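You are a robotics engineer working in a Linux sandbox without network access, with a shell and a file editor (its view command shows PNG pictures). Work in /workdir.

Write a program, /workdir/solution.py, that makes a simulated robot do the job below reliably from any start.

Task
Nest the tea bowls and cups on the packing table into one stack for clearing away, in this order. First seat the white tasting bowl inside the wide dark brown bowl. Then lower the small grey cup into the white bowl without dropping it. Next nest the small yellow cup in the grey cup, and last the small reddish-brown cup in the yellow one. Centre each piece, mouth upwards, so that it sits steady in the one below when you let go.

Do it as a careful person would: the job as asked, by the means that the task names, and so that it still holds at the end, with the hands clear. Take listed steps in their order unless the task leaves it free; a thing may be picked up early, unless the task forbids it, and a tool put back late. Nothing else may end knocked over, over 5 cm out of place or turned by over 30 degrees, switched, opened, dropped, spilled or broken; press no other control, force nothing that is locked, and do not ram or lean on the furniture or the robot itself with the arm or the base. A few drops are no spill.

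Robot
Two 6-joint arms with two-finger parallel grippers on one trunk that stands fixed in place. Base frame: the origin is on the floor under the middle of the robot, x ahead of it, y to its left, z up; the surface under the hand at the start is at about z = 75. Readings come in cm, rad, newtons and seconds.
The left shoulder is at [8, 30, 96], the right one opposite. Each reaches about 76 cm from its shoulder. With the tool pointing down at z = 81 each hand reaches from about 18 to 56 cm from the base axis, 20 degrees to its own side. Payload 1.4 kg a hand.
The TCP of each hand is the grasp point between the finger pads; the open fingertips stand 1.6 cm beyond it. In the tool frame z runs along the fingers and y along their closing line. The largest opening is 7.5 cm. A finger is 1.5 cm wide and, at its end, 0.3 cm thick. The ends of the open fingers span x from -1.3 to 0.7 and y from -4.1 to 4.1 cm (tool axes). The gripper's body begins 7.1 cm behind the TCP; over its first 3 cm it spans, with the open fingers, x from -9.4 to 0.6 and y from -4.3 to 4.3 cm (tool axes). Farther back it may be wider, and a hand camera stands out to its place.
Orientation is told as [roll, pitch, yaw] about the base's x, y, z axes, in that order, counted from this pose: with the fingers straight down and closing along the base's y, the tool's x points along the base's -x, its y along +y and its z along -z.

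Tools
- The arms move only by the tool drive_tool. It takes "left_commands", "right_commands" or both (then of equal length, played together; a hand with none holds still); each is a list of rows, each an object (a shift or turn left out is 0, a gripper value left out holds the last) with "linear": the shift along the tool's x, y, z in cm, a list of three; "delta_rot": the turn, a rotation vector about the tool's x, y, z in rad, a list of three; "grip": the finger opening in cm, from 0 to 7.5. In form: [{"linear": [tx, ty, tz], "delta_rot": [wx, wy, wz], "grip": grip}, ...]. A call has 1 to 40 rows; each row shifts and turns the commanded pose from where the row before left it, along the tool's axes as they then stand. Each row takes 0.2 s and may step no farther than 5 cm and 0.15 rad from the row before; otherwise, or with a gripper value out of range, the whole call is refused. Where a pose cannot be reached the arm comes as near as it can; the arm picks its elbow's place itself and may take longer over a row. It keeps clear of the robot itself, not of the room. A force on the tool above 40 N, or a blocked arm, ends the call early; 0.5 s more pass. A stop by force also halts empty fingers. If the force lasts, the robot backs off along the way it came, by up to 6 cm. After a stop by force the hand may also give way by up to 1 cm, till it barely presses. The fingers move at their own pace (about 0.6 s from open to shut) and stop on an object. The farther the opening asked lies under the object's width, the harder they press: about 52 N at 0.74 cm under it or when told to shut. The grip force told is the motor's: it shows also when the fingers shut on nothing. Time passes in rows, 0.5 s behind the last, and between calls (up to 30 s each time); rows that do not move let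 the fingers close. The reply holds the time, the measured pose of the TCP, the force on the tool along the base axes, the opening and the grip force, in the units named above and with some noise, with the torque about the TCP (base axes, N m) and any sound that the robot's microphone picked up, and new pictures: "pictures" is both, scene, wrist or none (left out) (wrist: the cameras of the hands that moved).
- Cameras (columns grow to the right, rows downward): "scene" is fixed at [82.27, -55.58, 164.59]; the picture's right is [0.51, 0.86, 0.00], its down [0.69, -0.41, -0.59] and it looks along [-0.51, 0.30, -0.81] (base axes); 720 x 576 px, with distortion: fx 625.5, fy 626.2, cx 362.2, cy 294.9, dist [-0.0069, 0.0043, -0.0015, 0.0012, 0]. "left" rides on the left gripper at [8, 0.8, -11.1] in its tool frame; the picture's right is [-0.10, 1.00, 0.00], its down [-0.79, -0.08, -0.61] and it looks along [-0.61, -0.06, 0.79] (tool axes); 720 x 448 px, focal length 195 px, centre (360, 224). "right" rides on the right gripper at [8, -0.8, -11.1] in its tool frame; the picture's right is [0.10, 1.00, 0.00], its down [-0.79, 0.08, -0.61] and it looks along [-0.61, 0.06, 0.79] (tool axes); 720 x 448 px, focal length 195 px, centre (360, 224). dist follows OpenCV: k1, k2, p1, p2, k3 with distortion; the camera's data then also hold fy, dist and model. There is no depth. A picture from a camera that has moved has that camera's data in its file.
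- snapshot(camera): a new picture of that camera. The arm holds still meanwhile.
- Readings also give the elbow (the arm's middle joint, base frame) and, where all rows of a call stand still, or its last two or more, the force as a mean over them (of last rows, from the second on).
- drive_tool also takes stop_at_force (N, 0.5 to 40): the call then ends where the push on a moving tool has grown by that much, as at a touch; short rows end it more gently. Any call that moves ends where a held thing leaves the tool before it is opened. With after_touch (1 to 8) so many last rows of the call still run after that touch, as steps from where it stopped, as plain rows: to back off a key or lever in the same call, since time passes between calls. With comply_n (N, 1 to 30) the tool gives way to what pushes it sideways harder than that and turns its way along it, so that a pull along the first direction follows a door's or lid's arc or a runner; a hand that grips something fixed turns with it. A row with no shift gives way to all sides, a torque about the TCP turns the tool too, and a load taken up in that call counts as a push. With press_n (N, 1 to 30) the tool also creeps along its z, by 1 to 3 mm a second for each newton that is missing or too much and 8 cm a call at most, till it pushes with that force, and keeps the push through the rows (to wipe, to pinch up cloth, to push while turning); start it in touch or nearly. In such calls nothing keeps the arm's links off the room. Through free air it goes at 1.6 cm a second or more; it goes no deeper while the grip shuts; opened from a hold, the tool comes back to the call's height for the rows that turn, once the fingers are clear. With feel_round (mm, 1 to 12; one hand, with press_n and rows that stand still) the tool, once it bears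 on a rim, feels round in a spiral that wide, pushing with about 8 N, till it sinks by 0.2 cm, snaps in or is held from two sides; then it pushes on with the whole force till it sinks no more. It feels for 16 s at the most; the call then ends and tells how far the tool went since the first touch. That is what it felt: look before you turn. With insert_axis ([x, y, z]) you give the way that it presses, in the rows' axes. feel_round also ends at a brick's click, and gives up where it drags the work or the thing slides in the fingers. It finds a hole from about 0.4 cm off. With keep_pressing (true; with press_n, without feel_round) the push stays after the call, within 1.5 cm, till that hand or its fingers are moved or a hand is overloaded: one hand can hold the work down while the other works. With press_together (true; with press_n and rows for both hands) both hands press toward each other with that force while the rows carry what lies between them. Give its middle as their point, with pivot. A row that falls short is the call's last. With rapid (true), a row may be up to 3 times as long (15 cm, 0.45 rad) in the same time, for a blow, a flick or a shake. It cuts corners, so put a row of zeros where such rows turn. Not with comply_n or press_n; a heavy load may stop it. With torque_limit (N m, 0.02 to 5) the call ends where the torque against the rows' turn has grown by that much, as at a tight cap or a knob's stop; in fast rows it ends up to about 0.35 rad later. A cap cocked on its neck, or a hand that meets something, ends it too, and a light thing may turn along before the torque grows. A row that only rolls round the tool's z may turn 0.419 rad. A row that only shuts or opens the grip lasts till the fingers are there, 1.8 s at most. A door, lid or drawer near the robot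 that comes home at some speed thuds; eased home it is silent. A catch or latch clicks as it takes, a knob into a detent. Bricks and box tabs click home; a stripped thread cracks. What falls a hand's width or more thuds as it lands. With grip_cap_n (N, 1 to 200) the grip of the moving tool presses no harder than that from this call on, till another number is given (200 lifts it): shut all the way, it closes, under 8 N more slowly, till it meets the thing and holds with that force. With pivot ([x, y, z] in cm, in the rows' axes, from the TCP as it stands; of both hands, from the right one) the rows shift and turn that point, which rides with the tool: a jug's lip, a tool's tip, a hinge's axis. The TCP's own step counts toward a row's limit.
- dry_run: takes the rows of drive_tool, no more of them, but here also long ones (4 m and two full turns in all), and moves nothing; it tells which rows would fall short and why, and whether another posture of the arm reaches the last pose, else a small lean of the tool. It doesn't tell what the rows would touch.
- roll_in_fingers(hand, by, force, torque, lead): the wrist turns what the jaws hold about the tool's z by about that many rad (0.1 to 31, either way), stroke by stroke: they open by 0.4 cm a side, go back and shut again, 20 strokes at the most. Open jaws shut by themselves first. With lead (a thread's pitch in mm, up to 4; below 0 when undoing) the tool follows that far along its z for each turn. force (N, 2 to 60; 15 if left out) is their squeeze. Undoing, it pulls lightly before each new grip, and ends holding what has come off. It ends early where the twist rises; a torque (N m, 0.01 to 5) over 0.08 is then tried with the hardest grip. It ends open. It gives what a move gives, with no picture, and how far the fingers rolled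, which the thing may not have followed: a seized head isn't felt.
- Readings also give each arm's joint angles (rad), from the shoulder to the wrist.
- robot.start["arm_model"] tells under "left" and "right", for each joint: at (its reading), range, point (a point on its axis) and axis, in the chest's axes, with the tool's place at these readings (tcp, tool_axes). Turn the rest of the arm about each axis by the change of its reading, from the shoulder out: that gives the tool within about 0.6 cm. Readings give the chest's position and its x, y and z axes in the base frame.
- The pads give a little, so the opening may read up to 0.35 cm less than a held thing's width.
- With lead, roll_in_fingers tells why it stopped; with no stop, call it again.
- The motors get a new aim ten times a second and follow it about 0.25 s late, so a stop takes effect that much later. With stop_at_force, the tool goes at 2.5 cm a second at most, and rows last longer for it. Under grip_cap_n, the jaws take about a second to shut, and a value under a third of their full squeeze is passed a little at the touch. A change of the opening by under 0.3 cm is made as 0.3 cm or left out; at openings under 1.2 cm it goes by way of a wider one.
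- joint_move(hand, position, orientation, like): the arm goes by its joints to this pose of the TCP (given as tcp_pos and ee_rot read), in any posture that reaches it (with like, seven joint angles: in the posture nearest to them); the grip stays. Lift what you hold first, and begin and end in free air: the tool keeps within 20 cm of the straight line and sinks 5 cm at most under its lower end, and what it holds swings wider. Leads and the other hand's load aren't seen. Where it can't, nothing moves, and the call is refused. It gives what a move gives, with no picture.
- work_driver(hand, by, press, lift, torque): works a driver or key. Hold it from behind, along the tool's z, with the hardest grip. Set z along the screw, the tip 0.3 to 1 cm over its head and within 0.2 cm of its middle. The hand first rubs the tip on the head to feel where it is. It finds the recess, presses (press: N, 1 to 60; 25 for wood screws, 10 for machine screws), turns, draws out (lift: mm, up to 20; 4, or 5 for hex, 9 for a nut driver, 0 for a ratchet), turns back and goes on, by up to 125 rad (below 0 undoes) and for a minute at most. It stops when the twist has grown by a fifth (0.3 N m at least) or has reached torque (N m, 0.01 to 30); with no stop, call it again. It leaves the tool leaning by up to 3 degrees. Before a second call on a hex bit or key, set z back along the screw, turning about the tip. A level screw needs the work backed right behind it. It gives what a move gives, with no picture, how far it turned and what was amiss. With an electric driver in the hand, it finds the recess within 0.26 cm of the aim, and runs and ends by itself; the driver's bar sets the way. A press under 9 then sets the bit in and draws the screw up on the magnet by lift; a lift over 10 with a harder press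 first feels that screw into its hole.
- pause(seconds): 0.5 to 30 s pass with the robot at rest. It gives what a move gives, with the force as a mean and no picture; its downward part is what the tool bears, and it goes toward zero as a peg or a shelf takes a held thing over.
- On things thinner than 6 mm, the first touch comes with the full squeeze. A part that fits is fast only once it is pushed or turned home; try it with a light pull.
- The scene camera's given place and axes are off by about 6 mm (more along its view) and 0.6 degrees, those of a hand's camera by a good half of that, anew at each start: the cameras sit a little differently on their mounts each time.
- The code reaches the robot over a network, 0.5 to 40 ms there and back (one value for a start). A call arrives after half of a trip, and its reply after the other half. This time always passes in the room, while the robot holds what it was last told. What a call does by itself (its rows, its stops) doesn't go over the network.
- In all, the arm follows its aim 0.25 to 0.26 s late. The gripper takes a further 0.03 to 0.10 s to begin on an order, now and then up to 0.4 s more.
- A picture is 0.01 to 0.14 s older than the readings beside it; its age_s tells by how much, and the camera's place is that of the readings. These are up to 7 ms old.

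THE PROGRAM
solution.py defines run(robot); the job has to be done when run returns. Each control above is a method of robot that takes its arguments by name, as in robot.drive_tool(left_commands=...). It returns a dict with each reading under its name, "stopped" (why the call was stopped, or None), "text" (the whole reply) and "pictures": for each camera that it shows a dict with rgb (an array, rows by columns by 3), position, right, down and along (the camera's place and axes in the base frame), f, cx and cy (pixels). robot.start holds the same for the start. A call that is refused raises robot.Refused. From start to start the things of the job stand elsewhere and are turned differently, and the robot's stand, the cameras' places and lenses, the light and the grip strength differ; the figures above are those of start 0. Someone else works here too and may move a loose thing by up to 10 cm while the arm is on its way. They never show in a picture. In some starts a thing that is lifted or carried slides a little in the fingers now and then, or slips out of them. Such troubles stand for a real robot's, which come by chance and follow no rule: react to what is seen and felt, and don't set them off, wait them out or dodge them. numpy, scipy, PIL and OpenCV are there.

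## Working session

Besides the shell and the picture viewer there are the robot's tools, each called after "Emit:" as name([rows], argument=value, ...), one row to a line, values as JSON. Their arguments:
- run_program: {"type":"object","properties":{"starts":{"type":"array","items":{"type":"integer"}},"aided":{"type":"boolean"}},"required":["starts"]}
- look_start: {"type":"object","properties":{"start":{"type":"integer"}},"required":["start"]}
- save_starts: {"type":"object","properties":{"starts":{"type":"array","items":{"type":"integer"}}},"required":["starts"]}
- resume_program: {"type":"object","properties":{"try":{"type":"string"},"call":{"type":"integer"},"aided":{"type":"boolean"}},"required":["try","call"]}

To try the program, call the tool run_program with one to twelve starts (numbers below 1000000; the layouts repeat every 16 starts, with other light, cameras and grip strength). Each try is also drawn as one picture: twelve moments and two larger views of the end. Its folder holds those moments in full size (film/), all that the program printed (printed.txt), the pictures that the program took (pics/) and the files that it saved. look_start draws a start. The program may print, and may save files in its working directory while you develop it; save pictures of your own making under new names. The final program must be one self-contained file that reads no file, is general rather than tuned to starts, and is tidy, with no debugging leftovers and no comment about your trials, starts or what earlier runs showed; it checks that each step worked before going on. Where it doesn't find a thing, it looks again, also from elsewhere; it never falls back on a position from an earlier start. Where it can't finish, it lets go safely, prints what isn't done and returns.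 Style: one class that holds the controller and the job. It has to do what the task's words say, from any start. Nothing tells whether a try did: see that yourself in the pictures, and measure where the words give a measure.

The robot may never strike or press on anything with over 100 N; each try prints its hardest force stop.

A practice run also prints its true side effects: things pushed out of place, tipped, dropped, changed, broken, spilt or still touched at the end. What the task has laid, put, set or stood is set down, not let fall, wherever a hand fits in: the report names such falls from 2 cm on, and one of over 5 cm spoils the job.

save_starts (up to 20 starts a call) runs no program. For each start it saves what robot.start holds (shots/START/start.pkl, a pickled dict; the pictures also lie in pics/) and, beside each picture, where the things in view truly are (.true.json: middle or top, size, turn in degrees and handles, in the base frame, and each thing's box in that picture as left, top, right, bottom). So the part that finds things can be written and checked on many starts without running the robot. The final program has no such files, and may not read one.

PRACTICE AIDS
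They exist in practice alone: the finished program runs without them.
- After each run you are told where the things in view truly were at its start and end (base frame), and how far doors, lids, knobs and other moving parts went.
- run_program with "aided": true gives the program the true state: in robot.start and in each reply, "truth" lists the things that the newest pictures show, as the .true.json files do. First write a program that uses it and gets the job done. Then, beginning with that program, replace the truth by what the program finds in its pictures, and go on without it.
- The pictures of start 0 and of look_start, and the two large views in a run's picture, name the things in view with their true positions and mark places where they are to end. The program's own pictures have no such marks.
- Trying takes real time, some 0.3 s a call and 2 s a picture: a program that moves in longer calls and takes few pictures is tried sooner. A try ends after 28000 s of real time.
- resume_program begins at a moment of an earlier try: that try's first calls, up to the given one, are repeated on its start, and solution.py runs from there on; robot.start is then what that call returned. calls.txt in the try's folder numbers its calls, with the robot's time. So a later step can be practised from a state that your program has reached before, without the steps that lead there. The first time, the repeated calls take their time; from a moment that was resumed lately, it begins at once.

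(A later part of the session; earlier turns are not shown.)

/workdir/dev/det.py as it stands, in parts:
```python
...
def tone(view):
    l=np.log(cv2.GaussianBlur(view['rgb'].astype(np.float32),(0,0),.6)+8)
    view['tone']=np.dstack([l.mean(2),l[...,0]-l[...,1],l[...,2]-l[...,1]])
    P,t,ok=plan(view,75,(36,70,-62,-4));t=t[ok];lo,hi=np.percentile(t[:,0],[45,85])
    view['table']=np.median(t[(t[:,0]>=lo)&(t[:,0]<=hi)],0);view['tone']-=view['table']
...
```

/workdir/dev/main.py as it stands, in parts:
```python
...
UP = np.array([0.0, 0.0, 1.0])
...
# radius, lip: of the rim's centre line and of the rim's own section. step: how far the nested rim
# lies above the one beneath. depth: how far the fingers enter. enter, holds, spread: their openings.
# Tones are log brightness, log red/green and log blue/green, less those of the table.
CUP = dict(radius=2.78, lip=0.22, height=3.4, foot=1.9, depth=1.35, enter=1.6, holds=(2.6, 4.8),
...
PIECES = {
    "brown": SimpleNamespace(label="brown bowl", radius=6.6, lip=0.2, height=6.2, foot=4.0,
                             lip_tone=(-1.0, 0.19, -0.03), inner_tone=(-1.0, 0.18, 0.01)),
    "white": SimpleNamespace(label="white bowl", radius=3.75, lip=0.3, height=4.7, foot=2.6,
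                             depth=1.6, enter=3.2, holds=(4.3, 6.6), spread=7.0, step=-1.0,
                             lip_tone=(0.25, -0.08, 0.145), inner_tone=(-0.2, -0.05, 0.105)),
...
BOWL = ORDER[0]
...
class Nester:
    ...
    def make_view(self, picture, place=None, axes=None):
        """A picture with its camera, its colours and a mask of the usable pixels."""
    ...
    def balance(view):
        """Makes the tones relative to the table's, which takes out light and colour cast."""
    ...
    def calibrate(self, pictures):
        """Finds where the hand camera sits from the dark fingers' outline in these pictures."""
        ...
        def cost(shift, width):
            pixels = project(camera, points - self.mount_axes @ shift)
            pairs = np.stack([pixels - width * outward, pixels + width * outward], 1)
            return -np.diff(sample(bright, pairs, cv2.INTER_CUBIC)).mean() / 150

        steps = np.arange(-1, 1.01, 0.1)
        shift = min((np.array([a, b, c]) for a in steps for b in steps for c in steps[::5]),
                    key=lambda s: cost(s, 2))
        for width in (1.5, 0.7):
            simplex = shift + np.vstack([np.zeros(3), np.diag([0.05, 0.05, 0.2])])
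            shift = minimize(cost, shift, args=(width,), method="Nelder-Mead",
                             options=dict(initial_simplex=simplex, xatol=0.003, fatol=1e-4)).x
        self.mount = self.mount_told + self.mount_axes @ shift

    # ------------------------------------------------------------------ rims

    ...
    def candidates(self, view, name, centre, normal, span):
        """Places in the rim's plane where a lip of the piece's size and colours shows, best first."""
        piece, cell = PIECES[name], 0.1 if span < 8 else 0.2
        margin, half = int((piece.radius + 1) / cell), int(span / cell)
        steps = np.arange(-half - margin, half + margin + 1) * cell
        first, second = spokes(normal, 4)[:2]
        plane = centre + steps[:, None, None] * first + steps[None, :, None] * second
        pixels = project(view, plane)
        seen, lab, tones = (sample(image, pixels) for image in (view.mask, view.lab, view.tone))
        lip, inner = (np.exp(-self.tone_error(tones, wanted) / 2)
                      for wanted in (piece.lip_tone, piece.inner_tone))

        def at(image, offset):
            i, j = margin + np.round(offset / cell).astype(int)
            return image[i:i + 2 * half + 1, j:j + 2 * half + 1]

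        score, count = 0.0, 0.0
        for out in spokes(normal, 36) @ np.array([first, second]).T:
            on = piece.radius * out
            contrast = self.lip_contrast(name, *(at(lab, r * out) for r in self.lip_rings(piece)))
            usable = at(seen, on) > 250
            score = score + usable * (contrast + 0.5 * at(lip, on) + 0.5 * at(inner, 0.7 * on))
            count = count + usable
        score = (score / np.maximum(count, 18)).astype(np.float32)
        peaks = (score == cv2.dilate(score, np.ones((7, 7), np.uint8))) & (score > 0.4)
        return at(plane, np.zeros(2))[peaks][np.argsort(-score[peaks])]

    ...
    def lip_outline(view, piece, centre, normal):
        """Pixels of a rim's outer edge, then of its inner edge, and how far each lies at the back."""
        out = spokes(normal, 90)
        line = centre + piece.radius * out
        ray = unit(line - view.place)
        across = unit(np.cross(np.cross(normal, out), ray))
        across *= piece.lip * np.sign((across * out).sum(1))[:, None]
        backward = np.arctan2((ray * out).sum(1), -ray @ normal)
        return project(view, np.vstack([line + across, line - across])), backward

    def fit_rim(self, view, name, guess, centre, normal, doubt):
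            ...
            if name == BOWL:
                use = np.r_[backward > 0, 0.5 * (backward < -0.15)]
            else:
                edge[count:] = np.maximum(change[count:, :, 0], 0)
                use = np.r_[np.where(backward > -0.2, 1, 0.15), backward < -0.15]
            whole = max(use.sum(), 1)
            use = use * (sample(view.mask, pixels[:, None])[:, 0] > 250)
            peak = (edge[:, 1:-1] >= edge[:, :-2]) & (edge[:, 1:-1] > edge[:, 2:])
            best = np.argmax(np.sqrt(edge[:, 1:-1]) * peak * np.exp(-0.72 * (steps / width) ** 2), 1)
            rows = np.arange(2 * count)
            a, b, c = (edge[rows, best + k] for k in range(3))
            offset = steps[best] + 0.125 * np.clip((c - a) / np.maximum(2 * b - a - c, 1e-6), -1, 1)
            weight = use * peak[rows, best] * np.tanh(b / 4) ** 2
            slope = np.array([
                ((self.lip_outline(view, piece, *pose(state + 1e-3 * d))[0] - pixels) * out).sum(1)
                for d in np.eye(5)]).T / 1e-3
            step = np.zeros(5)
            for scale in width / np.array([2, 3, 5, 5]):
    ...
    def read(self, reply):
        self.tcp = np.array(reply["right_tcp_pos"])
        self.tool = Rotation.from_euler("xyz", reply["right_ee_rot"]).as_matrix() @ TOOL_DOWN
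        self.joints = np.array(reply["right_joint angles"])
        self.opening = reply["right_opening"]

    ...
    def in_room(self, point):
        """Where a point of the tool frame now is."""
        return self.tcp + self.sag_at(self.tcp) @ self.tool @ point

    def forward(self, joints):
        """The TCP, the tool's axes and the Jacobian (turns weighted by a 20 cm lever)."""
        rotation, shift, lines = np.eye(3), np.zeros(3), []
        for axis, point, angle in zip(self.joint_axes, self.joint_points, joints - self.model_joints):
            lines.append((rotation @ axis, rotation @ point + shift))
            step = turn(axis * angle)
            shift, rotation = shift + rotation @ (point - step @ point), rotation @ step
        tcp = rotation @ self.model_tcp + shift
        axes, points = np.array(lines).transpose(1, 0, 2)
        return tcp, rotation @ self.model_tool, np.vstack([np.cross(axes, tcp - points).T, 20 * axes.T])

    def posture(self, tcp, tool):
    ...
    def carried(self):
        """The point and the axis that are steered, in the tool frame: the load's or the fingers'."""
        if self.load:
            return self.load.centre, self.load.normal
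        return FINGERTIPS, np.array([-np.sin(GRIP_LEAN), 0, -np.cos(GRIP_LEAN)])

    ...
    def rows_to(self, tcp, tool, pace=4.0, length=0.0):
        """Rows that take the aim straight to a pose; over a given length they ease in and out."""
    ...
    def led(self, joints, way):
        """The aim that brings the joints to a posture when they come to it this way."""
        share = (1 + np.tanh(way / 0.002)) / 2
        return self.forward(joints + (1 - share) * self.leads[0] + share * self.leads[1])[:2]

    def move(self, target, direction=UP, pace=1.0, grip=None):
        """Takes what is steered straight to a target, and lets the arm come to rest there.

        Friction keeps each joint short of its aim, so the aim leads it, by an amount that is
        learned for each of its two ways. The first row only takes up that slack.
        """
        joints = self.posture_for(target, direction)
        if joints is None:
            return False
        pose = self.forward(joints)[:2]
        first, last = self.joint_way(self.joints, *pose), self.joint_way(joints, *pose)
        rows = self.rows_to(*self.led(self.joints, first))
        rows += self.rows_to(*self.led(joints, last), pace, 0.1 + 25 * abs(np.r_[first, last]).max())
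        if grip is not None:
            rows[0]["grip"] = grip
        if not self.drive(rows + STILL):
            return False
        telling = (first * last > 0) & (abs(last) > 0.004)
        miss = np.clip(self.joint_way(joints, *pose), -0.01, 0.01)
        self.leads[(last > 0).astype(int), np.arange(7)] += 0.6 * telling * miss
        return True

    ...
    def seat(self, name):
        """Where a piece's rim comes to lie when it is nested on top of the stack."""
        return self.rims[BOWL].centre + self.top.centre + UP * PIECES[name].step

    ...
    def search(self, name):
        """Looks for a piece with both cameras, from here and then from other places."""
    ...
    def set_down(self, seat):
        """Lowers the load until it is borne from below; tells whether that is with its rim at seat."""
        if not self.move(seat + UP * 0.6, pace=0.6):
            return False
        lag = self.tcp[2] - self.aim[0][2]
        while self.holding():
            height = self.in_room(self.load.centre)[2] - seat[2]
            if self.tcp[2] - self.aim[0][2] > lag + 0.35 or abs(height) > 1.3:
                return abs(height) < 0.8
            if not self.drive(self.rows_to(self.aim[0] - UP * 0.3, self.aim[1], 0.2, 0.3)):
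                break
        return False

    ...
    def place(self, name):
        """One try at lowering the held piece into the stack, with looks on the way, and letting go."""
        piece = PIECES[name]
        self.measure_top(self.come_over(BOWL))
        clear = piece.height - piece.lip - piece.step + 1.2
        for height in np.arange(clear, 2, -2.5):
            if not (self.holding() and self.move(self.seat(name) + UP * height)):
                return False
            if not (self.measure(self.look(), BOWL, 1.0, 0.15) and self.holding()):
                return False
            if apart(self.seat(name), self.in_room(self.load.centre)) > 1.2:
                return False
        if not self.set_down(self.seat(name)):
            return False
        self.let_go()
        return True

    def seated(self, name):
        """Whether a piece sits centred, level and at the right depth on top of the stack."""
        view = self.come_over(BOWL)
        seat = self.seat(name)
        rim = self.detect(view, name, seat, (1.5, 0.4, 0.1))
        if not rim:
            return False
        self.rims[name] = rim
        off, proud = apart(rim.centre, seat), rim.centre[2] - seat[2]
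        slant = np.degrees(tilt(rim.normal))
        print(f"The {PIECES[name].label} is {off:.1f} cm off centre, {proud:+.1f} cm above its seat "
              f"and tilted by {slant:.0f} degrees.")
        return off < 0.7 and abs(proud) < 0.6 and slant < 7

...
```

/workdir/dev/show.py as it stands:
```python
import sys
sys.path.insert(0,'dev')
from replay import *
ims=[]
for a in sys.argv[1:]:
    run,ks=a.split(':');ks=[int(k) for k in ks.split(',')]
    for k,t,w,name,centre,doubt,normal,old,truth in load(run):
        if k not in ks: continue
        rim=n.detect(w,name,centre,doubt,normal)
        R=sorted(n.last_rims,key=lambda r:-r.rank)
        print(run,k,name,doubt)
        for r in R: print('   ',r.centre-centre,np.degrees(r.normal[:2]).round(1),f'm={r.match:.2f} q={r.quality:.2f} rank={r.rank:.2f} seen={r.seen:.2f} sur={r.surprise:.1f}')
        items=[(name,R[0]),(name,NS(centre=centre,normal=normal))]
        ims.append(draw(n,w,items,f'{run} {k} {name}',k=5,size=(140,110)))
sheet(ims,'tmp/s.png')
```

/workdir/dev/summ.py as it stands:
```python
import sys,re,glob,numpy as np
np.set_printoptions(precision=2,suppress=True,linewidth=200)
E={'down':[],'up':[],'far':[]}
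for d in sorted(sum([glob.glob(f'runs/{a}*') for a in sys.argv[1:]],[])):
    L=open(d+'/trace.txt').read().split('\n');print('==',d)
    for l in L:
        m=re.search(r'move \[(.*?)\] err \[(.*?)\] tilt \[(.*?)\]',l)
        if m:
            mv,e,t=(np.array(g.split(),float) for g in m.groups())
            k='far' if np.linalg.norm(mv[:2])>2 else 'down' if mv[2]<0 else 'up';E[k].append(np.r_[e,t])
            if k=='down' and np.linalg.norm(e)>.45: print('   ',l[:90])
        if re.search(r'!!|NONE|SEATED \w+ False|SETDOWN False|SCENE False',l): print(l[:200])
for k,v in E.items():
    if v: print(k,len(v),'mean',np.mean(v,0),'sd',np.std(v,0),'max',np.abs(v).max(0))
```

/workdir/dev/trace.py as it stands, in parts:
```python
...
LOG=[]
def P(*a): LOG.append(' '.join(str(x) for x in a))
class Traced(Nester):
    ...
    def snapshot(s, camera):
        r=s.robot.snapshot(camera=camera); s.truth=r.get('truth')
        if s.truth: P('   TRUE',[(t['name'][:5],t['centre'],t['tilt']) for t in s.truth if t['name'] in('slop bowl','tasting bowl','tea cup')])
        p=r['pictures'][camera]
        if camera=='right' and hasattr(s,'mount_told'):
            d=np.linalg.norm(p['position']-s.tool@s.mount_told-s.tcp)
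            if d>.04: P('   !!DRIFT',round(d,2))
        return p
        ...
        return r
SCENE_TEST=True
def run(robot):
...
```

Emit:
run_program(starts=[11,18,5], aided=true)

```text
start 11: the program ran to its end; ended at 198 s after 96 calls; force stops 0; side effects: none; picture: runs/012_start11/film.png
truly, at the start (base frame, cm): tasting bowl middle [38.0, -7.1, 77.3], turned 113.0 degrees; slop bowl middle [40.1, -38.3, 78.1], turned 75.0 degrees; tea cup middle [58.8, -20.6, 76.7], turned 90.0 degrees; tea cup middle [46.4, -55.3, 76.7], turned -58.0 degrees; tea cup middle [55.2, -40.8, 76.7], turned -157.0 degrees; display turntable plug middle [37.0, 49.0, 85.0], turned 90.0 degrees; display turntable cord middle [40.6, 44.7, 76.6]; rubber stamp middle [42.0, -65.0, 78.9], turned 90.0 degrees; turntable plate middle [53.5, 37.0, 79.0], turned to -0.0 degrees (shut 0.0, open 360.0); tea cloth middle [41.9, 11.3, 75.1], its own corners [[48.0, -0.9, 75.1], [51.4, 20.6, 75.1], [36.4, 23.2, 75.1], [33.0, 1.8, 75.2]], 100% lying open; display turntable middle [54.8, 37.0, 76.7], turned 90.0 degrees; tea jar middle [56.7, -31.3, 78.3], turned 90.0 degrees; old order slip middle [56.0, -57.5, 75.0], its own corners [[59.6, -64.6, 75.0], [61.4, -51.7, 75.0], [52.4, -50.4, 75.0], [50.6, -63.3, 75.0]], 100% lying open; turntable key middle [63.0, 37.0, 77.5], slid to -0.0 (shut 0.0, open 0.2); cork stopper middle [64.1, -33.3, 81.6], turned 90.0 degrees; ink pad lid middle [40.1, -77.0, 75.3], turned to 180.0 degrees (shut 0.0, open 180.0)
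truly, at the end (base frame, cm): tasting bowl middle [40.2, -38.3, 77.9], turned 62.0 degrees; slop bowl middle [40.1, -38.3, 78.1], turned 75.0 degrees; tea cup middle [40.1, -38.3, 77.8], turned 65.0 degrees; tea cup middle [40.2, -38.4, 79.9], turned -39.0 degrees; tea cup middle [40.0, -38.3, 81.8], turned -158.0 degrees; display turntable plug middle [37.0, 49.0, 85.0], turned 90.0 degrees; teapot lid middle [52.5, -17.0, 81.0], turned 122.0 degrees; display turntable cord middle [40.6, 44.7, 76.6]; tea jar middle [56.7, -31.3, 78.3], turned 90.0 degrees; teapot middle [51.9, -17.7, 77.8], turned 51.0 degrees; turntable plate middle [53.5, 37.0, 79.0], turned to -0.0 degrees (shut 0.0, open 360.0); tea cloth middle [41.9, 11.3, 75.1], its own corners [[48.0, -0.9, 75.1], [51.4, 20.6, 75.1], [36.4, 23.2, 75.1], [33.0, 1.8, 75.2]], 100% lying open; cork stopper middle [64.1, -33.3, 81.6], turned 90.0 degrees; display turntable middle [54.8, 37.0, 76.7], turned 90.0 degrees; tea caddy middle [64.1, -33.3, 78.2], turned 90.0 degrees; clay teapot lid middle [66.9, -26.3, 80.7], turned 90.0 degrees
truly, parts that move: turntable plate turns from 0 (shut) to 360 (open) degrees: -0 at the start, -0 to -0 on the way, -0 at the end; turntable key slides from 0 (shut) to 2 (open) mm: -0 at the start, -0 to -0 on the way, -0 at the end; ink pad lid turns from 0 (shut) to 180 (open) degrees: 180 at the start, 180 to 180 on the way, 180 at the end; dial turns from 0 (shut) to 355 (open) degrees: 0 at the start, 0 to 0 on the way, 0 at the end
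The white bowl is 0.1 cm off centre, -0.1 cm above its seat and tilted by 0 degrees.
The grey cup is 0.0 cm off centre, -0.1 cm above its seat and tilted by 1 degrees.
The yellow cup is 0.0 cm off centre, +0.0 cm above its seat and tilted by 5 degrees.
The reddish-brown cup is 0.2 cm off centre, +0.1 cm above its seat and tilted by 1 degrees.
The stack is complete.

start 18: the program ran to its end; ended at 227 s after 104 calls; force stops 0; side effects: none; picture: runs/012_start18/film.png
truly, at the start (base frame, cm): tasting bowl middle [39.0, -15.0, 77.3], turned 90.0 degrees; slop bowl middle [40.0, -36.0, 78.1], turned -156.0 degrees; tea cup middle [58.8, -20.6, 76.7], turned 90.0 degrees; tea cup middle [38.4, -52.8, 76.7], turned 106.0 degrees; tea cup middle [57.1, -46.3, 76.7], turned 29.0 degrees; display turntable plug middle [37.0, 49.0, 85.0], turned 90.0 degrees; display turntable cord middle [40.6, 44.8, 76.6]; turntable plate middle [53.5, 37.0, 79.0], turned to -0.0 degrees (shut 0.0, open 360.0); tea cloth middle [41.9, 11.4, 75.1], its own corners [[48.0, -0.8, 75.1], [51.4, 20.6, 75.1], [36.4, 23.2, 75.1], [33.0, 1.8, 75.2]], 100% lying open; display turntable middle [54.8, 37.0, 76.7], turned 90.0 degrees; teapot lid middle [52.5, -17.0, 81.0], turned 122.0 degrees; tea jar middle [56.7, -31.3, 78.3], turned 90.0 degrees; teapot middle [51.9, -17.7, 77.8], turned 52.0 degrees; rubber stamp middle [42.0, -65.0, 78.9], turned 90.0 degrees; cork stopper middle [64.1, -33.3, 81.6], turned 90.0 degrees; worn gift box lid middle [60.7, 5.3, 82.0], turned 92.0 degrees
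truly, at the end (base frame, cm): tasting bowl middle [43.8, -29.4, 77.9], turned 68.0 degrees; slop bowl middle [44.0, -29.4, 78.1], turned -153.0 degrees; tea cup middle [43.8, -29.5, 77.8], turned 80.0 degrees; tea cup middle [43.8, -29.5, 79.7], turned 141.0 degrees; tea cup middle [43.8, -29.5, 81.7], turned 47.0 degrees; display turntable plug middle [37.0, 49.0, 85.0], turned 90.0 degrees; teapot lid middle [52.5, -17.0, 81.0], turned 122.0 degrees; display turntable cord middle [40.6, 44.8, 76.6]; tea jar middle [56.7, -31.3, 78.3], turned 90.0 degrees; teapot middle [51.9, -17.7, 77.8], turned 52.0 degrees; turntable plate middle [53.5, 37.0, 79.0], turned to -0.0 degrees (shut 0.0, open 360.0); tea cloth middle [41.9, 11.4, 75.1], its own corners [[48.0, -0.8, 75.1], [51.4, 20.6, 75.1], [36.4, 23.2, 75.1], [33.0, 1.8, 75.2]], 100% lying open; cork stopper middle [64.1, -33.3, 81.6], turned 90.0 degrees; display turntable middle [54.8, 37.0, 76.7], turned 90.0 degrees; tea caddy middle [64.1, -33.3, 78.2], turned 90.0 degrees; teapot lid middle [60.2, -10.9, 81.2], turned 162.0 degrees
truly, parts that move: turntable plate turns from 0 (shut) to 360 (open) degrees: -0 at the start, -0 to -0 on the way, -0 at the end; ink pad lid turns from 0 (shut) to 180 (open) degrees: 180 at the start, 180 to 180 on the way, 180 at the end; dial turns from 0 (shut) to 355 (open) degrees: 0 at the start, 0 to 0 on the way, 0 at the end
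The white bowl is 0.1 cm off centre, -0.0 cm above its seat and tilted by 1 degrees.
The grey cup is 0.1 cm off centre, -0.1 cm above its seat and tilted by 1 degrees.
The yellow cup is 0.1 cm off centre, -0.0 cm above its seat and tilted by 1 degrees.
The reddish-brown cup is 0.2 cm off centre, +0.1 cm above its seat and tilted by 1 degrees.
The stack is complete.

start 5: the program ran to its end; ended at 217 s after 105 calls; force stops 0; side effects: none; picture: runs/012_start5/film.png
truly, at the start (base frame, cm): tasting bowl middle [38.0, -17.4, 77.3], turned 177.0 degrees; slop bowl middle [40.1, -34.2, 78.1], turned -178.0 degrees; tea cup middle [58.8, -20.6, 76.7], turned 90.0 degrees; tea cup middle [40.4, -51.3, 76.7], turned -65.0 degrees; tea cup middle [52.7, -45.7, 76.7], turned -159.0 degrees; display turntable plug middle [37.0, 49.0, 85.0], turned 90.0 degrees; display turntable cord middle [40.6, 44.7, 76.6]; turntable plate middle [53.5, 37.0, 79.0], turned to -0.0 degrees (shut 0.0, open 360.0); tea cloth middle [41.9, 11.3, 75.1], its own corners [[48.0, -0.9, 75.1], [51.4, 20.6, 75.1], [36.4, 23.2, 75.1], [33.0, 1.8, 75.2]], 100% lying open; display turntable middle [54.8, 37.0, 76.7], turned 90.0 degrees; tea jar middle [56.7, -31.3, 78.3], turned 90.0 degrees; teapot lid middle [52.5, -17.0, 81.0], turned 122.0 degrees; rubber stamp middle [42.0, -65.0, 78.9], turned 90.0 degrees; teapot middle [51.9, -17.7, 77.8], turned 52.0 degrees; cork stopper middle [64.1, -33.3, 81.6], turned 90.0 degrees; worn gift box lid middle [60.7, 5.2, 82.0], turned 92.0 degrees
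truly, at the end (base frame, cm): tasting bowl middle [40.1, -34.2, 77.9], turned 149.0 degrees; slop bowl middle [40.1, -34.2, 78.1], turned -178.0 degrees; tea cup middle [40.0, -34.2, 77.8], turned 74.0 degrees; tea cup middle [40.0, -34.3, 79.8], turned -41.0 degrees; tea cup middle [40.1, -34.2, 81.8], turned -148.0 degrees; display turntable plug middle [37.0, 49.0, 85.0], turned 90.0 degrees; teapot lid middle [52.5, -17.0, 81.0], turned 122.0 degrees; display turntable cord middle [40.6, 44.7, 76.6]; tea jar middle [56.7, -31.3, 78.3], turned 90.0 degrees; teapot middle [51.9, -17.7, 77.8], turned 52.0 degrees; turntable plate middle [53.5, 37.0, 79.0], turned to -0.0 degrees (shut 0.0, open 360.0); tea cloth middle [41.9, 11.3, 75.1], its own corners [[48.0, -0.9, 75.1], [51.4, 20.6, 75.1], [36.4, 23.2, 75.1], [33.0, 1.8, 75.2]], 100% lying open; cork stopper middle [64.1, -33.3, 81.6], turned 90.0 degrees; display turntable middle [54.8, 37.0, 76.7], turned 90.0 degrees; tea caddy middle [64.1, -33.3, 78.2], turned 90.0 degrees; clay teapot lid middle [66.9, -26.3, 80.7], turned 90.0 degrees
truly, parts that move: turntable plate turns from 0 (shut) to 360 (open) degrees: -0 at the start, -0 to -0 on the way, -0 at the end; ink pad lid turns from 0 (shut) to 180 (open) degrees: 180 at the start, 180 to 180 on the way, 180 at the end
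The white bowl is 0.0 cm off centre, -0.0 cm above its seat and tilted by 0 degrees.
The grey cup is 0.1 cm off centre, -0.1 cm above its seat and tilted by 2 degrees.
The yellow cup is 0.1 cm off centre, -0.1 cm above its seat and tilted by 1 degrees.
The reddish-brown cup is 0.1 cm off centre, +0.2 cm above its seat and tilted by 1 degrees.
The stack is complete.
```

```bash
cd /workdir; python3 dev/summ.py 012; grep -h "SETDOWN\|SCENE\|mount" runs/012*/trace.txt | cut -c1-120; grep -h "see brown" runs/012_start11/trace.txt | cut -c1-150
```

```text
== runs/012_start11
   !!DRIFT 0.05
   !!DRIFT 0.06
   !!DRIFT 0.04
   !!DRIFT 0.04
   !!DRIFT 0.04
== runs/012_start18
          move [ 0.24 -0.05 -2.69] err [-0.27  0.12 -0.35] tilt [ 1. -0.] L [[-3, -15, -9, -7,
   #5 NONE brown [ 39.93 -36.08  80.59] (1.0, 0.15, 0.012) [(0.16, -0.62, 0.57)]
          move [ 0.09  0.13 -2.36] err [ 0.3  -0.02  0.44] tilt [-0.8 -0.2] L [[-3, -14, -7, -
   !!DRIFT 0.06
   !!DRIFT 0.05
   !!DRIFT 0.04
== runs/012_start5
   !!DRIFT 0.05
          move [ 0.15  0.46 -2.93] err [-0.36  0.19 -0.27] tilt [ 0.4 -0.2] L [[-4, -12, -15, 
   !!DRIFT 0.04
   !!DRIFT 0.05
   !!DRIFT 0.05
   !!DRIFT 0.06
   !!DRIFT 0.04
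   !!DRIFT 0.07
   !!DRIFT 0.05
   !!DRIFT 0.04
   !!DRIFT 0.04
   !!DRIFT 0.06
down 70 mean [-0.01 -0.01 -0.02  0.03  0.01] sd [0.14 0.08 0.17 0.38 0.19] max [0.36 0.29 0.44 1.1  0.5 ]
up 33 mean [-0.04 -0.   -0.17  0.02 -0.01] sd [0.21 0.09 0.56 0.63 0.24] max [0.46 0.2  1.9  1.5  0.7 ]
far 36 mean [-0.   -0.01  0.05 -0.01 -0.02] sd [0.15 0.09 0.22 0.58 0.22] max [0.33 0.26 0.47 2.3  0.5 ]
mount [-0.26  0.07  0.42] None
SETDOWN True [ 0.    0.06 -0.07] F [-1.5  1.   4.5]
SCENE True [ 0.39  0.29 -0.06]
SETDOWN True [-0.03 -0.03  0.01] F [-1.9  0.7  6.1]
SCENE True [ 0.3   0.41 -0.09]
SETDOWN True [ 0.38 -0.13  0.14] F [0.9 2.  4.1]
SCENE True [ 0.27  0.25 -0.11]
SETDOWN True [ 0.03  0.01 -0.15] F [-0.8  0.5  4.9]
SCENE True [ 0.24  0.26 -0.06]
mount [ 0.04 -0.16  0.04] None
SETDOWN True [-0.08  0.06 -0.03] F [-1.5 -0.7  3.4]
SCENE True [0.08 0.01 0.4 ]
SETDOWN True [0.03 0.04 0.01] F [-2.  -0.7  7.2]
SCENE True [0.1  0.   0.43]
SETDOWN True [ 0.1   0.03 -0.03] F [-0.2  1.   5.9]
SCENE True [0.07 0.14 0.41]
SETDOWN True [ 0.16 -0.03 -0.1 ] F [-0.4  0.3  2.7]
SCENE True [-0.02 -0.11  0.47]
mount [0.15 0.1  0.18] None
SETDOWN True [-0.04  0.04 -0.12] F [-1.2  0.4  6.2]
SCENE True [-3.19 -2.66  0.41]
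SETDOWN True [-0.08  0.01 -0.03] F [-2.1  0.7  7.1]
SCENE True [-3.27 -2.69  0.38]
SETDOWN True [ 0.07 -0.18  0.02] F [1.2 0.8 5.8]
SCENE True [-3.23 -2.69  0.38]
SETDOWN True [ 0.03 -0.05  0.06] F [ 0.9 -0.4  5.1]
SCENE True [-3.19 -2.63  0.38]
   #-1 see brown [ 40.63 -38.11  80.98] d= n=[1.  0.2] q=0.61 seen=1.00 sag=[0. 0.]
   #3 see brown [ 40.14 -38.51  81.04] d=[-0.5  -0.4   0.04] n=[0.1 0.1] q=0.73 seen=0.62 sag=[-2.2  1.9]
   #5 see brown [ 40.21 -38.52  81.06] d=[ 0.06 -0.02  0.01] n=[0.1 0.1] q=0.71 seen=0.58 sag=[-2.1  1.8]
   #7 see brown [ 40.27 -38.51  81.07] d=[0.05 0.   0.01] n=[0.1 0. ] q=0.71 seen=0.58 sag=[-2.   1.7]
   #8 see brown [ 40.25 -38.35  81.06] d=[-0.03  0.16 -0.01] n=[0.2 0.1] q=0.61 seen=0.90 sag=[-1.9  1.6]
   #10 see brown [ 40.66 -38.05  81.01] d= n=[1.  0.5] q=0.70 seen=1.00 sag=[-1.8  1.4]
   #14 see brown [ 40.25 -38.48  81.1 ] d=[-0.03 -0.13  0.04] n=[0.2 0. ] q=0.78 seen=0.71 sag=[-1.8  1.7]
   #17 see brown [ 40.28 -38.47  81.07] d=[ 0.01  0.   -0.03] n=[ 0.2 -0.1] q=0.74 seen=0.68 sag=[-1.7  1.5]
   #19 see brown [ 40.3  -38.49  81.09] d=[ 0.01 -0.01  0.02] n=[0.2 0. ] q=0.75 seen=0.72 sag=[-1.8  1.3]
   #20 see brown [ 40.35 -38.47  81.08] d=[ 0.04  0.03 -0.01] n=[ 0.1 -0. ] q=0.75 seen=0.89 sag=[-1.7  1.1]
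   #22 see brown [ 40.66 -38.06  81.01] d= n=[1.  0.4] q=0.69 seen=1.00 sag=[-1.7  0.9]
   #26 see brown [ 40.35 -38.38  81.1 ] d=[-0.01  0.09  0.01] n=[0.1 0.1] q=0.77 seen=0.70 sag=[-2.   1.2]
   #29 see brown [ 40.29 -38.5   81.08] d=[-0.09 -0.13 -0.02] n=[0.1 0. ] q=0.74 seen=0.65 sag=[-1.8  1.1]
   #30 see brown [ 40.37 -38.33  81.11] d=[0.08 0.17 0.02] n=[0.1 0. ] q=0.78 seen=0.88 sag=[-1.8  0.9]
   #32 see brown [ 40.65 -38.07  80.99] d= n=[1.  0.4] q=0.70 seen=1.00 sag=[-1.7  0.9]
   #36 see brown [ 40.31 -38.44  81.12] d=[-0.08 -0.11  0.01] n=[ 0.2 -0.1] q=0.80 seen=0.71 sag=[-1.6  1.3]
   #39 see brown [ 40.3  -38.48  81.09] d=[-0.03 -0.03 -0.03] n=[ 0.2 -0.1] q=0.74 seen=0.69 sag=[-1.7  1.1]
   #40 see brown [ 40.36 -38.35  81.06] d=[ 0.05  0.13 -0.03] n=[ 0.1 -0.1] q=0.81 seen=0.88 sag=[-1.7  1. ]
   #42 see brown [ 40.62 -38.1   80.96] d= n=[1.  0.5] q=0.71 seen=1.00 sag=[-1.8  0.8]
```

```bash
cd /workdir; python3 - <<'EOF'
import re,glob,numpy as np
for d in sorted(glob.glob('runs/012*')):
    L=open(d+'/trace.txt').read().split('\n')
    for i,l in enumerate(L):
        m=re.search(r'move \[(.*?)\] err \[(.*?)\]',l)
        if m and abs(float(m.group(2).split()[2]))>.6:
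            print(d);print('\n'.join(x[:210] for x in L[i-4:i+1] if 'TRUE' not in x))
EOF
```

```text
runs/012_start11
  t=22.3 n=10 pt=[37.74 -6.79 78.07] lag=[0.1  0.17 0.49] lean=17 F=[0.3 1.5 2.3] op=3.2
      move [-0.12 -0.14 -2.84] err [-0.06 -0.    0.01] tilt [-0.1  0.3] L [[-3, -11, -2, -12, -7, -3], [3, 9, 9, 3, 1, 3]]
  t=27.8 grip 7.0 -> 5.44 pt=[37.73 -6.75 78.05]
  t=31.1 n=14 pt=[37.38 -6.99 88.52] lag=[-0.42 -0.27 -1.1 ] lean=16 F=[ 0.   0.2 -3.8] op=5.46
      move [0.   0.   9.83] err [-0.42 -0.2  -0.68] tilt [1.1 0.7] L [[-3, -17, -8, -12, -7, -3], [3, 9, 9, 1, 1, 3]]
runs/012_start18
  t=82.5 n=6 pt=[ 59.18 -20.43  76.7 ] lag=[ 0.31 -0.18  0.62] lean=17 F=[ 0.4 -0.3  2.1] op=1.63
      move [-0.3   0.02 -0.44] err [ 0.18 -0.03  0.09] tilt [-0.4 -0.1] L [[-3, -14, -7, -6, -4, -6], [5, 14, 3, 5, 3, 1]]
  t=88.0 grip 5.2 -> 3.68 pt=[ 59.1  -20.41  76.66]
  t=92.8 n=21 pt=[ 58.56 -20.58  86.  ] lag=[-0.33 -0.22 -1.34] lean=16 F=[ 0.5 -0.6 -2.5] op=3.68
      move [ 0.    0.   10.16] err [-0.44 -0.18 -1.9 ] tilt [1.3 0.3] L [[-3, -14, -13, -6, -4, -6], [5, 14, 3, 11, 3, 1]]
runs/012_start18
  t=182.7 n=9 pt=[ 57.64 -45.95  76.71] lag=[-0.17 -0.28  0.6 ] lean=17 F=[-4.6  1.5  1.7] op=1.57
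      move [ 0.42  0.27 -2.52] err [0.09 0.08 0.11] tilt [-0.4 -0.1] L [[-2, -12, -17, 5, -7, -4], [6, 22, -7, 9, 4, 1]]
  t=188.3 grip 5.2 -> 3.65 pt=[ 57.66 -45.93  76.66]
  t=193.5 n=23 pt=[ 57.09 -45.9   86.51] lag=[-0.41  0.01 -0.68] lean=17 F=[ 1.4  0.6 -0.8] op=3.65
      move [ 0.    0.   10.18] err [-0.46  0.13 -1.39] tilt [ 0.8 -0.2] L [[-2, -12, -23, 5, -7, -4], [6, 22, -7, 15, 4, 1]]
runs/012_start5
  t=78.5 n=5 pt=[ 59.   -20.67  76.51] lag=[-0.11 -0.09  0.04] lean=17 F=[-4.8 -0.6 -0.1] op=1.58
      move [0.29 0.09 0.26] err [-0.06  0.01 -0.13] tilt [0.1 0.1] L [[-4, -11, -6, -3, -8, -4], [3, 18, -1, -2, 2, 2]]
  t=84.1 grip 5.2 -> 3.64 pt=[ 59.02 -20.62  76.52]
  t=88.9 n=21 pt=[ 58.74 -20.75  86.04] lag=[-0.31 -0.1  -1.07] lean=18 F=[ 3.6  0.6 -1.2] op=3.64
      move [ 0.    0.   10.12] err [-0.33 -0.07 -1.86] tilt [-0.6  0. ] L [[-4, -11, -12, -3, -8, -4], [3, 18, -1, 4, 2, 2]]
```

```bash
cd /workdir; cat dev/dbg.py; cat > dev/replay.py <<'EOF'
import sys,pickle,glob
sys.path.insert(0,'dev')
from dbg import *
from types import SimpleNamespace as NS
np.set_printoptions(precision=2,suppress=True,linewidth=200)
class N(Nester):
    def __init__(s): s.nested=[BOWL]; s.last_rims=[]
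    def rate(s,*a):
        r=super().rate(*a); s.last_rims.append(r); return r
    def detect(s,*a):
        s.last_rims=[]; return super().detect(*a)
n=N()
def load(run,only=None):
    for k,(t,v,name,centre,doubt,normal,rim,truth) in enumerate(pickle.load(open(f'runs/{run}/log.pkl','rb'))):
        if only is not None and k not in only: continue
        rgb=cv2.imdecode(v['rgb'],-1);pic=dict(rgb=rgb,f=v['focal'][0],fy=v['focal'][1],cx=v['middle'][0],cy=v['middle'][1],dist=v['dist'])
        w=n.make_view(pic,v['place'],v['axes']);w.mask=cv2.imdecode(v['mask'],-1)
        if 'tcp' in v: w.tcp,w.tool=v['tcp'],v['tool']
        n.nested=v.get('nested',[BOWL])
        t0=w.tone[100,100].copy();n.balance(w);w.table=t0-w.tone[100,100]
        yield k,t,w,name,centre,doubt,normal,rim and NS(**rim),truth
EOF
sed -i 's/in load(run):/in load(run,ks):/; s/NS(centre=centre,normal=normal))\]/R[1] if doubt[0]>9 else NS(centre=centre,normal=normal))]/' dev/show.py; grep -n "see brown" runs/012_start5/trace.txt | head -8 | cut -c1-130; python3 dev/show.py 012_start5:$(grep "see brown.*d= n" runs/012_start5/trace.txt | sed -n 2p | sed 's/.*#\([0-9]*\).*/\1/')
```

```text
import numpy as np,cv2
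from main import *
def draw(n,v,items,text='',k=6,size=(150,110),centre=None):
    im=v.rgb[...,::-1].astype(np.uint8);im[v.mask==0]=im[v.mask==0]//2+np.uint8([40,0,0])
    c=project(v,items[0][1].centre if centre is None else centre);x0,y0=int(c[0])-size[0]//2,int(c[1])-size[1]//2
    big=cv2.warpAffine(im,np.array([[1/k,0,x0],[0,1/k,y0]]),(size[0]*k,size[1]*k),flags=cv2.INTER_CUBIC|cv2.WARP_INVERSE_MAP)
    for (name,r),col in zip(items,[(0,255,0),(0,0,255),(255,255,0),(255,0,255),(0,255,255)]*3):
        px,b=n.lip_outline(v,PIECES[name],r.centre,r.normal)
        for e,u in zip(px,np.r_[b>-.2,b<-.15]):
            if u: cv2.circle(big,(int((e[0]-x0)*k),int((e[1]-y0)*k)),2,col,-1)
    cv2.putText(big,text,(5,22),0,.7,(255,0,255),2);return big
def sheet(ims,path,cols=2):
    ims=list(ims)+[np.zeros_like(ims[0])]*(-len(ims)%cols)
    cv2.imwrite(path,np.vstack([np.hstack(ims[i:i+cols]) for i in range(0,len(ims),cols)]))
1:   #-1 see brown [ 37.27 -36.6   81.12] d= n=[-0.2 -0.1] q=0.55 seen=1.00 sag=[0. 0.]
37:   #4 see brown [ 39.93 -34.47  80.76] d=[ 2.66  2.14 -0.24] n=[0. 0.] q=0.59 seen=0.49 sag=[-0.7 -2.4]
42:   #6 see brown [ 40.19 -34.1   80.58] d=[ 0.25  0.36 -0.17] n=[0.1 0.1] q=0.69 seen=0.62 sag=[-0.7 -2.4]
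48:   #8 see brown [ 40.22 -34.12  80.59] d=[ 0.01 -0.04  0.  ] n=[0.1 0.1] q=0.67 seen=0.56 sag=[-0.5 -2.5]
53:   #10 see brown [ 40.25 -34.22  80.62] d=[ 0.03 -0.11  0.03] n=[0.1 0.2] q=0.67 seen=0.58 sag=[-0.3 -2.6]
67:   #11 see brown [ 40.25 -34.06  80.59] d=[-0.01  0.15 -0.03] n=[0.3 0. ] q=0.70 seen=0.92 sag=[-0.2 -2.7]
71:   #13 see brown [ 37.09 -36.72  81.05] d= n=[-1.  -0.5] q=0.50 seen=1.00 sag=[-0.1 -3. ]
100:   #18 see brown [ 40.15 -34.2   80.6 ] d=[-0.13 -0.14  0.01] n=[0.1 0.1] q=0.78 seen=0.71 sag=[-0.4 -2.6]
012_start5 13 brown (40.0, 0.5, 0.04)
    [-12.91  -4.72   0.05] [-1.  -0.5] m=0.62 q=0.50 rank=0.58 seen=1.00 sur=0.4
    [-12.91  -4.72   0.05] [-1.  -0.5] m=0.62 q=0.50 rank=0.58 seen=1.00 sur=0.4
    [-12.91  -4.72   0.05] [-1.  -0.5] m=0.62 q=0.50 rank=0.58 seen=1.00 sur=0.4
```

View /workdir/tmp/s.png

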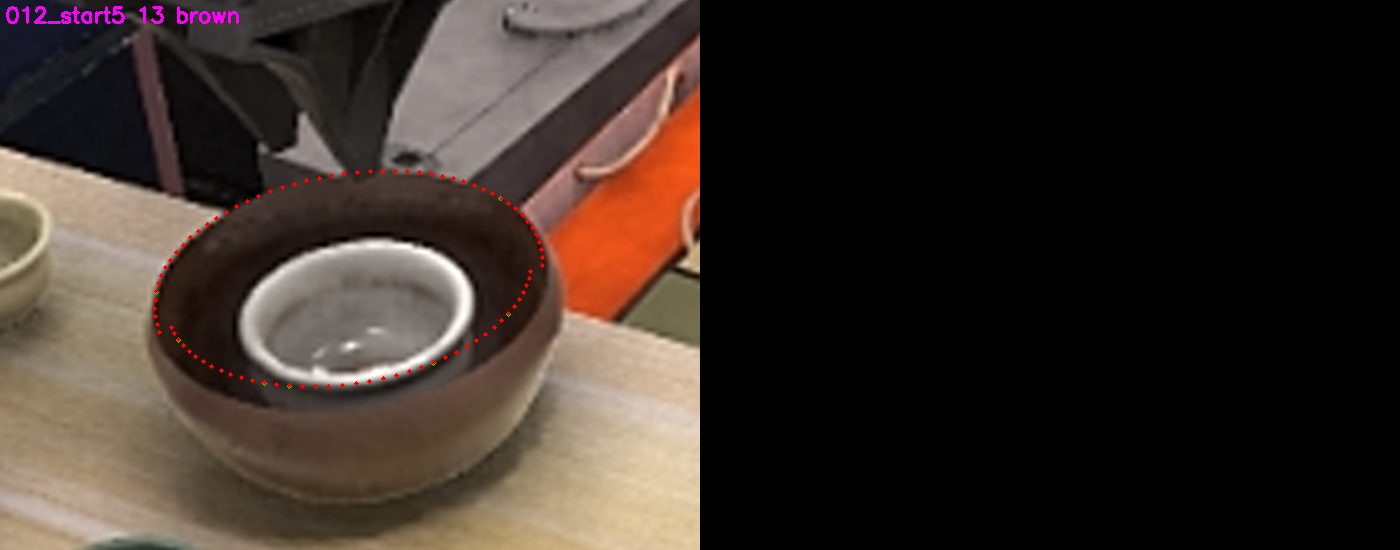

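```bash
cd /workdir; head -5 runs/012_start5/trace.txt | cut -c1-100; cat > dev/tcal.py <<'EOF'
import sys,pickle
sys.path.insert(0,'dev')
import main
from main import *
np.set_printoptions(precision=2,suppress=True,linewidth=200)
res=[]
om=main.minimize
def mm(*a,**k):
    r=om(*a,**k);res.append(r.fun);return r
main.minimize=mm
class R: pass
out=[]
for s in range(60):
    r=R();r.start=pickle.load(open(f'shots/{s}/start.pkl','rb'));n=Nester(r);n.calibrate([r.start['pictures']['right']])
    out.append(np.r_[s,n.mount-n.mount_told,res[-2:]])
out=np.array(out);print(np.percentile(out,[0,5,50,95,100],axis=0));print(out[np.argsort(-out[:,-1])[:6]])
EOF
python3 dev/tcal.py
```

```text
   #-1 see brown [ 37.27 -36.6   81.12] d= n=[-0.2 -0.1] q=0.55 seen=1.00 sag=[0. 0.]
   #-1 see white [ 35.94 -18.89  79.55] d= n=[1.8 1.2] q=0.90 seen=1.00 sag=[0. 0.]
   #-1 see grey [ 57.07 -22.2   78.28] d= n=[1.6 1.3] q=0.90 seen=1.00 sag=[0. 0.]
   #-1 see yellow [ 37.48 -54.08  78.  ] d= n=[-1.9 -2. ] q=0.90 seen=1.00 sag=[0. 0.]
   #-1 see red [ 50.49 -47.97  78.38] d= n=[0.5 1.7] q=0.95 seen=1.00 sag=[0. 0.]
[[ 0.   -0.69 -0.5  -0.61 -1.07 -0.81]
 [ 2.95 -0.51 -0.33 -0.4  -0.99 -0.66]
 [29.5  -0.05  0.    0.09 -0.76 -0.52]
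 [56.05  0.43  0.34  0.49 -0.54 -0.32]
 [59.    0.67  0.47  0.68 -0.52 -0.3 ]]
[[38.   -0.23  0.27  0.68 -0.53 -0.3 ]
 [12.   -0.23 -0.07  0.27 -0.52 -0.3 ]
 [19.   -0.11 -0.06  0.05 -0.56 -0.32]
 [35.   -0.07 -0.1   0.4  -0.57 -0.32]
 [47.   -0.01 -0.12  0.36 -0.54 -0.36]
 [48.   -0.01 -0.06  0.17 -0.53 -0.36]]
```

```bash
cd /workdir; python3 - <<'EOF'
s=open('dev/main.py').read()
def rep(a,b):
    global s
    assert s.count(a)==1,(s.count(a),a)
    s=s.replace(a,b)
rep('''# lies above the one beneath. depth: how far the fingers enter. enter, holds, spread: their openings.
''','''# lies above the one beneath. depth: how far the fingers enter. enter, holds, spread: the openings
# for going in, between which a wall is held, and that is asked for to hold it.
''')
rep('''            shift = minimize(cost, shift, args=(width,), method="Nelder-Mead",
                             options=dict(initial_simplex=simplex, xatol=0.003, fatol=1e-4)).x
        self.mount = self.mount_told + self.mount_axes @ shift
''','''            shift = minimize(cost, shift, args=(width,), method="Nelder-Mead",
                             options=dict(initial_simplex=simplex, xatol=0.003, fatol=1e-4)).x
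        if cost(shift, 1.5) < -0.25:
            self.mount = self.mount_told + self.mount_axes @ shift
''')
rep('''"""Places in the rim's plane where a lip of the piece's size and colours shows, best first."""''',
    '''"""Places in the rim's plane where a lip of the piece's size and tones shows, best first."""''')
rep('''"""Pixels of a rim's outer edge, then of its inner edge, and how far each lies at the back."""''',
    '''"""Pixels of a rim's outer, then inner edge, and how far each lies at the back."""''')
rep('''            best = np.argmax(np.sqrt(edge[:, 1:-1]) * peak * np.exp(-0.72 * (steps / width) ** 2), 1)
''','''            nearness = np.exp(-0.72 * (steps / width) ** 2)
            best = np.argmax(np.sqrt(edge[:, 1:-1]) * peak * nearness, 1)
''')
rep('''        for axis, point, angle in zip(self.joint_axes, self.joint_points, joints - self.model_joints):
''','''        angles = joints - self.model_joints
        for axis, point, angle in zip(self.joint_axes, self.joint_points, angles):
''')
rep('''        return tcp, rotation @ self.model_tool, np.vstack([np.cross(axes, tcp - points).T, 20 * axes.T])
''','''        jacobian = np.vstack([np.cross(axes, tcp - points).T, 20 * axes.T])
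        return tcp, rotation @ self.model_tool, jacobian
''')
rep('''"""The point and the axis that are steered, in the tool frame: the load's or the fingers'."""''',
    '''"""The point and axis that are steered, in the tool frame: the load's or the fingers'."""''')
rep('''        rows = self.rows_to(*self.led(self.joints, first))
        rows += self.rows_to(*self.led(joints, last), pace, 0.1 + 25 * abs(np.r_[first, last]).max())
''','''        length = 0.1 + 25 * abs(np.r_[first, last]).max()
        rows = self.rows_to(*self.led(self.joints, first))
        rows += self.rows_to(*self.led(joints, last), pace, length)
''')
rep('''"""Lowers the load until it is borne from below; tells whether that is with its rim at seat."""''',
    '''"""Lowers the load until it is borne from below; tells whether its rim is then at seat."""''')
rep('''"""One try at lowering the held piece into the stack, with looks on the way, and letting go."""''',
    '''"""One try at lowering the held piece into the stack, looking on the way, and letting go."""''')
rep('''        print(f"The {PIECES[name].label} is {off:.1f} cm off centre, {proud:+.1f} cm above its seat "
              f"and tilted by {slant:.0f} degrees.")''','''        print(f"The {PIECES[name].label} is {off:.1f} cm off centre, {proud:+.1f} cm above its "
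              f"seat and tilted by {slant:.0f} degrees.")''')
open('dev/main.py','w').write(s)
EOF
awk 'length>100{print FILENAME": "FNR": "length}' dev/main.py
sed -i 's/^SCENE_TEST=True/SCENE_TEST=False/; s/if d>.04/if d>.1/' dev/trace.py
cat > dev/fault.py <<'EOF'

# ---- DEV FAULTS ----
class Faulty(Traced):
    done=set()
    def once(s,key):
        if key in s.done: return False
        s.done.add(key); return True
    def drop(s):
        P('!!INJECT drop',s.load.name,s.in_room(s.load.centre))
        s.robot.drive_tool(right_commands=[{'grip':1.3}]); s.read(s.robot.drive_tool(right_commands=[{'grip':PIECES[s.load.name].spread}])); return False
    def move(s,target,direction=UP,*a,**k):
        if s.load:
            n=s.load.name; here=s.in_room(s.load.centre); d=target-here
            if n=='white' and d[2]>5 and s.once('w'):
                super().move(here+UP*3.5); return s.drop()
            if n=='grey' and np.linalg.norm(d[:2])>8 and s.once('g'):
                super().move(here+d*[.0,0,0]+[-13,8,0]); return s.drop()
            if n=='yellow' and d[2]>5 and s.once('y'):
                super().move(here+UP*6); return s.drop()
            if n=='red' and d[2]<-1 and s.once('r'):
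                super().move(target); return s.drop()
        return super().move(target,direction,*a,**k)
def run(robot):
    s=Faulty(robot)
    try: s.run()
    finally:
        pickle.dump(s.log,open('log.pkl','wb')); open('trace.txt','w').write('\n'.join(LOG))
EOF
cat dev/main.py dev/trace.py dev/fault.py > solution.py; python3 -c "import solution"
```

```text
(no output)
```

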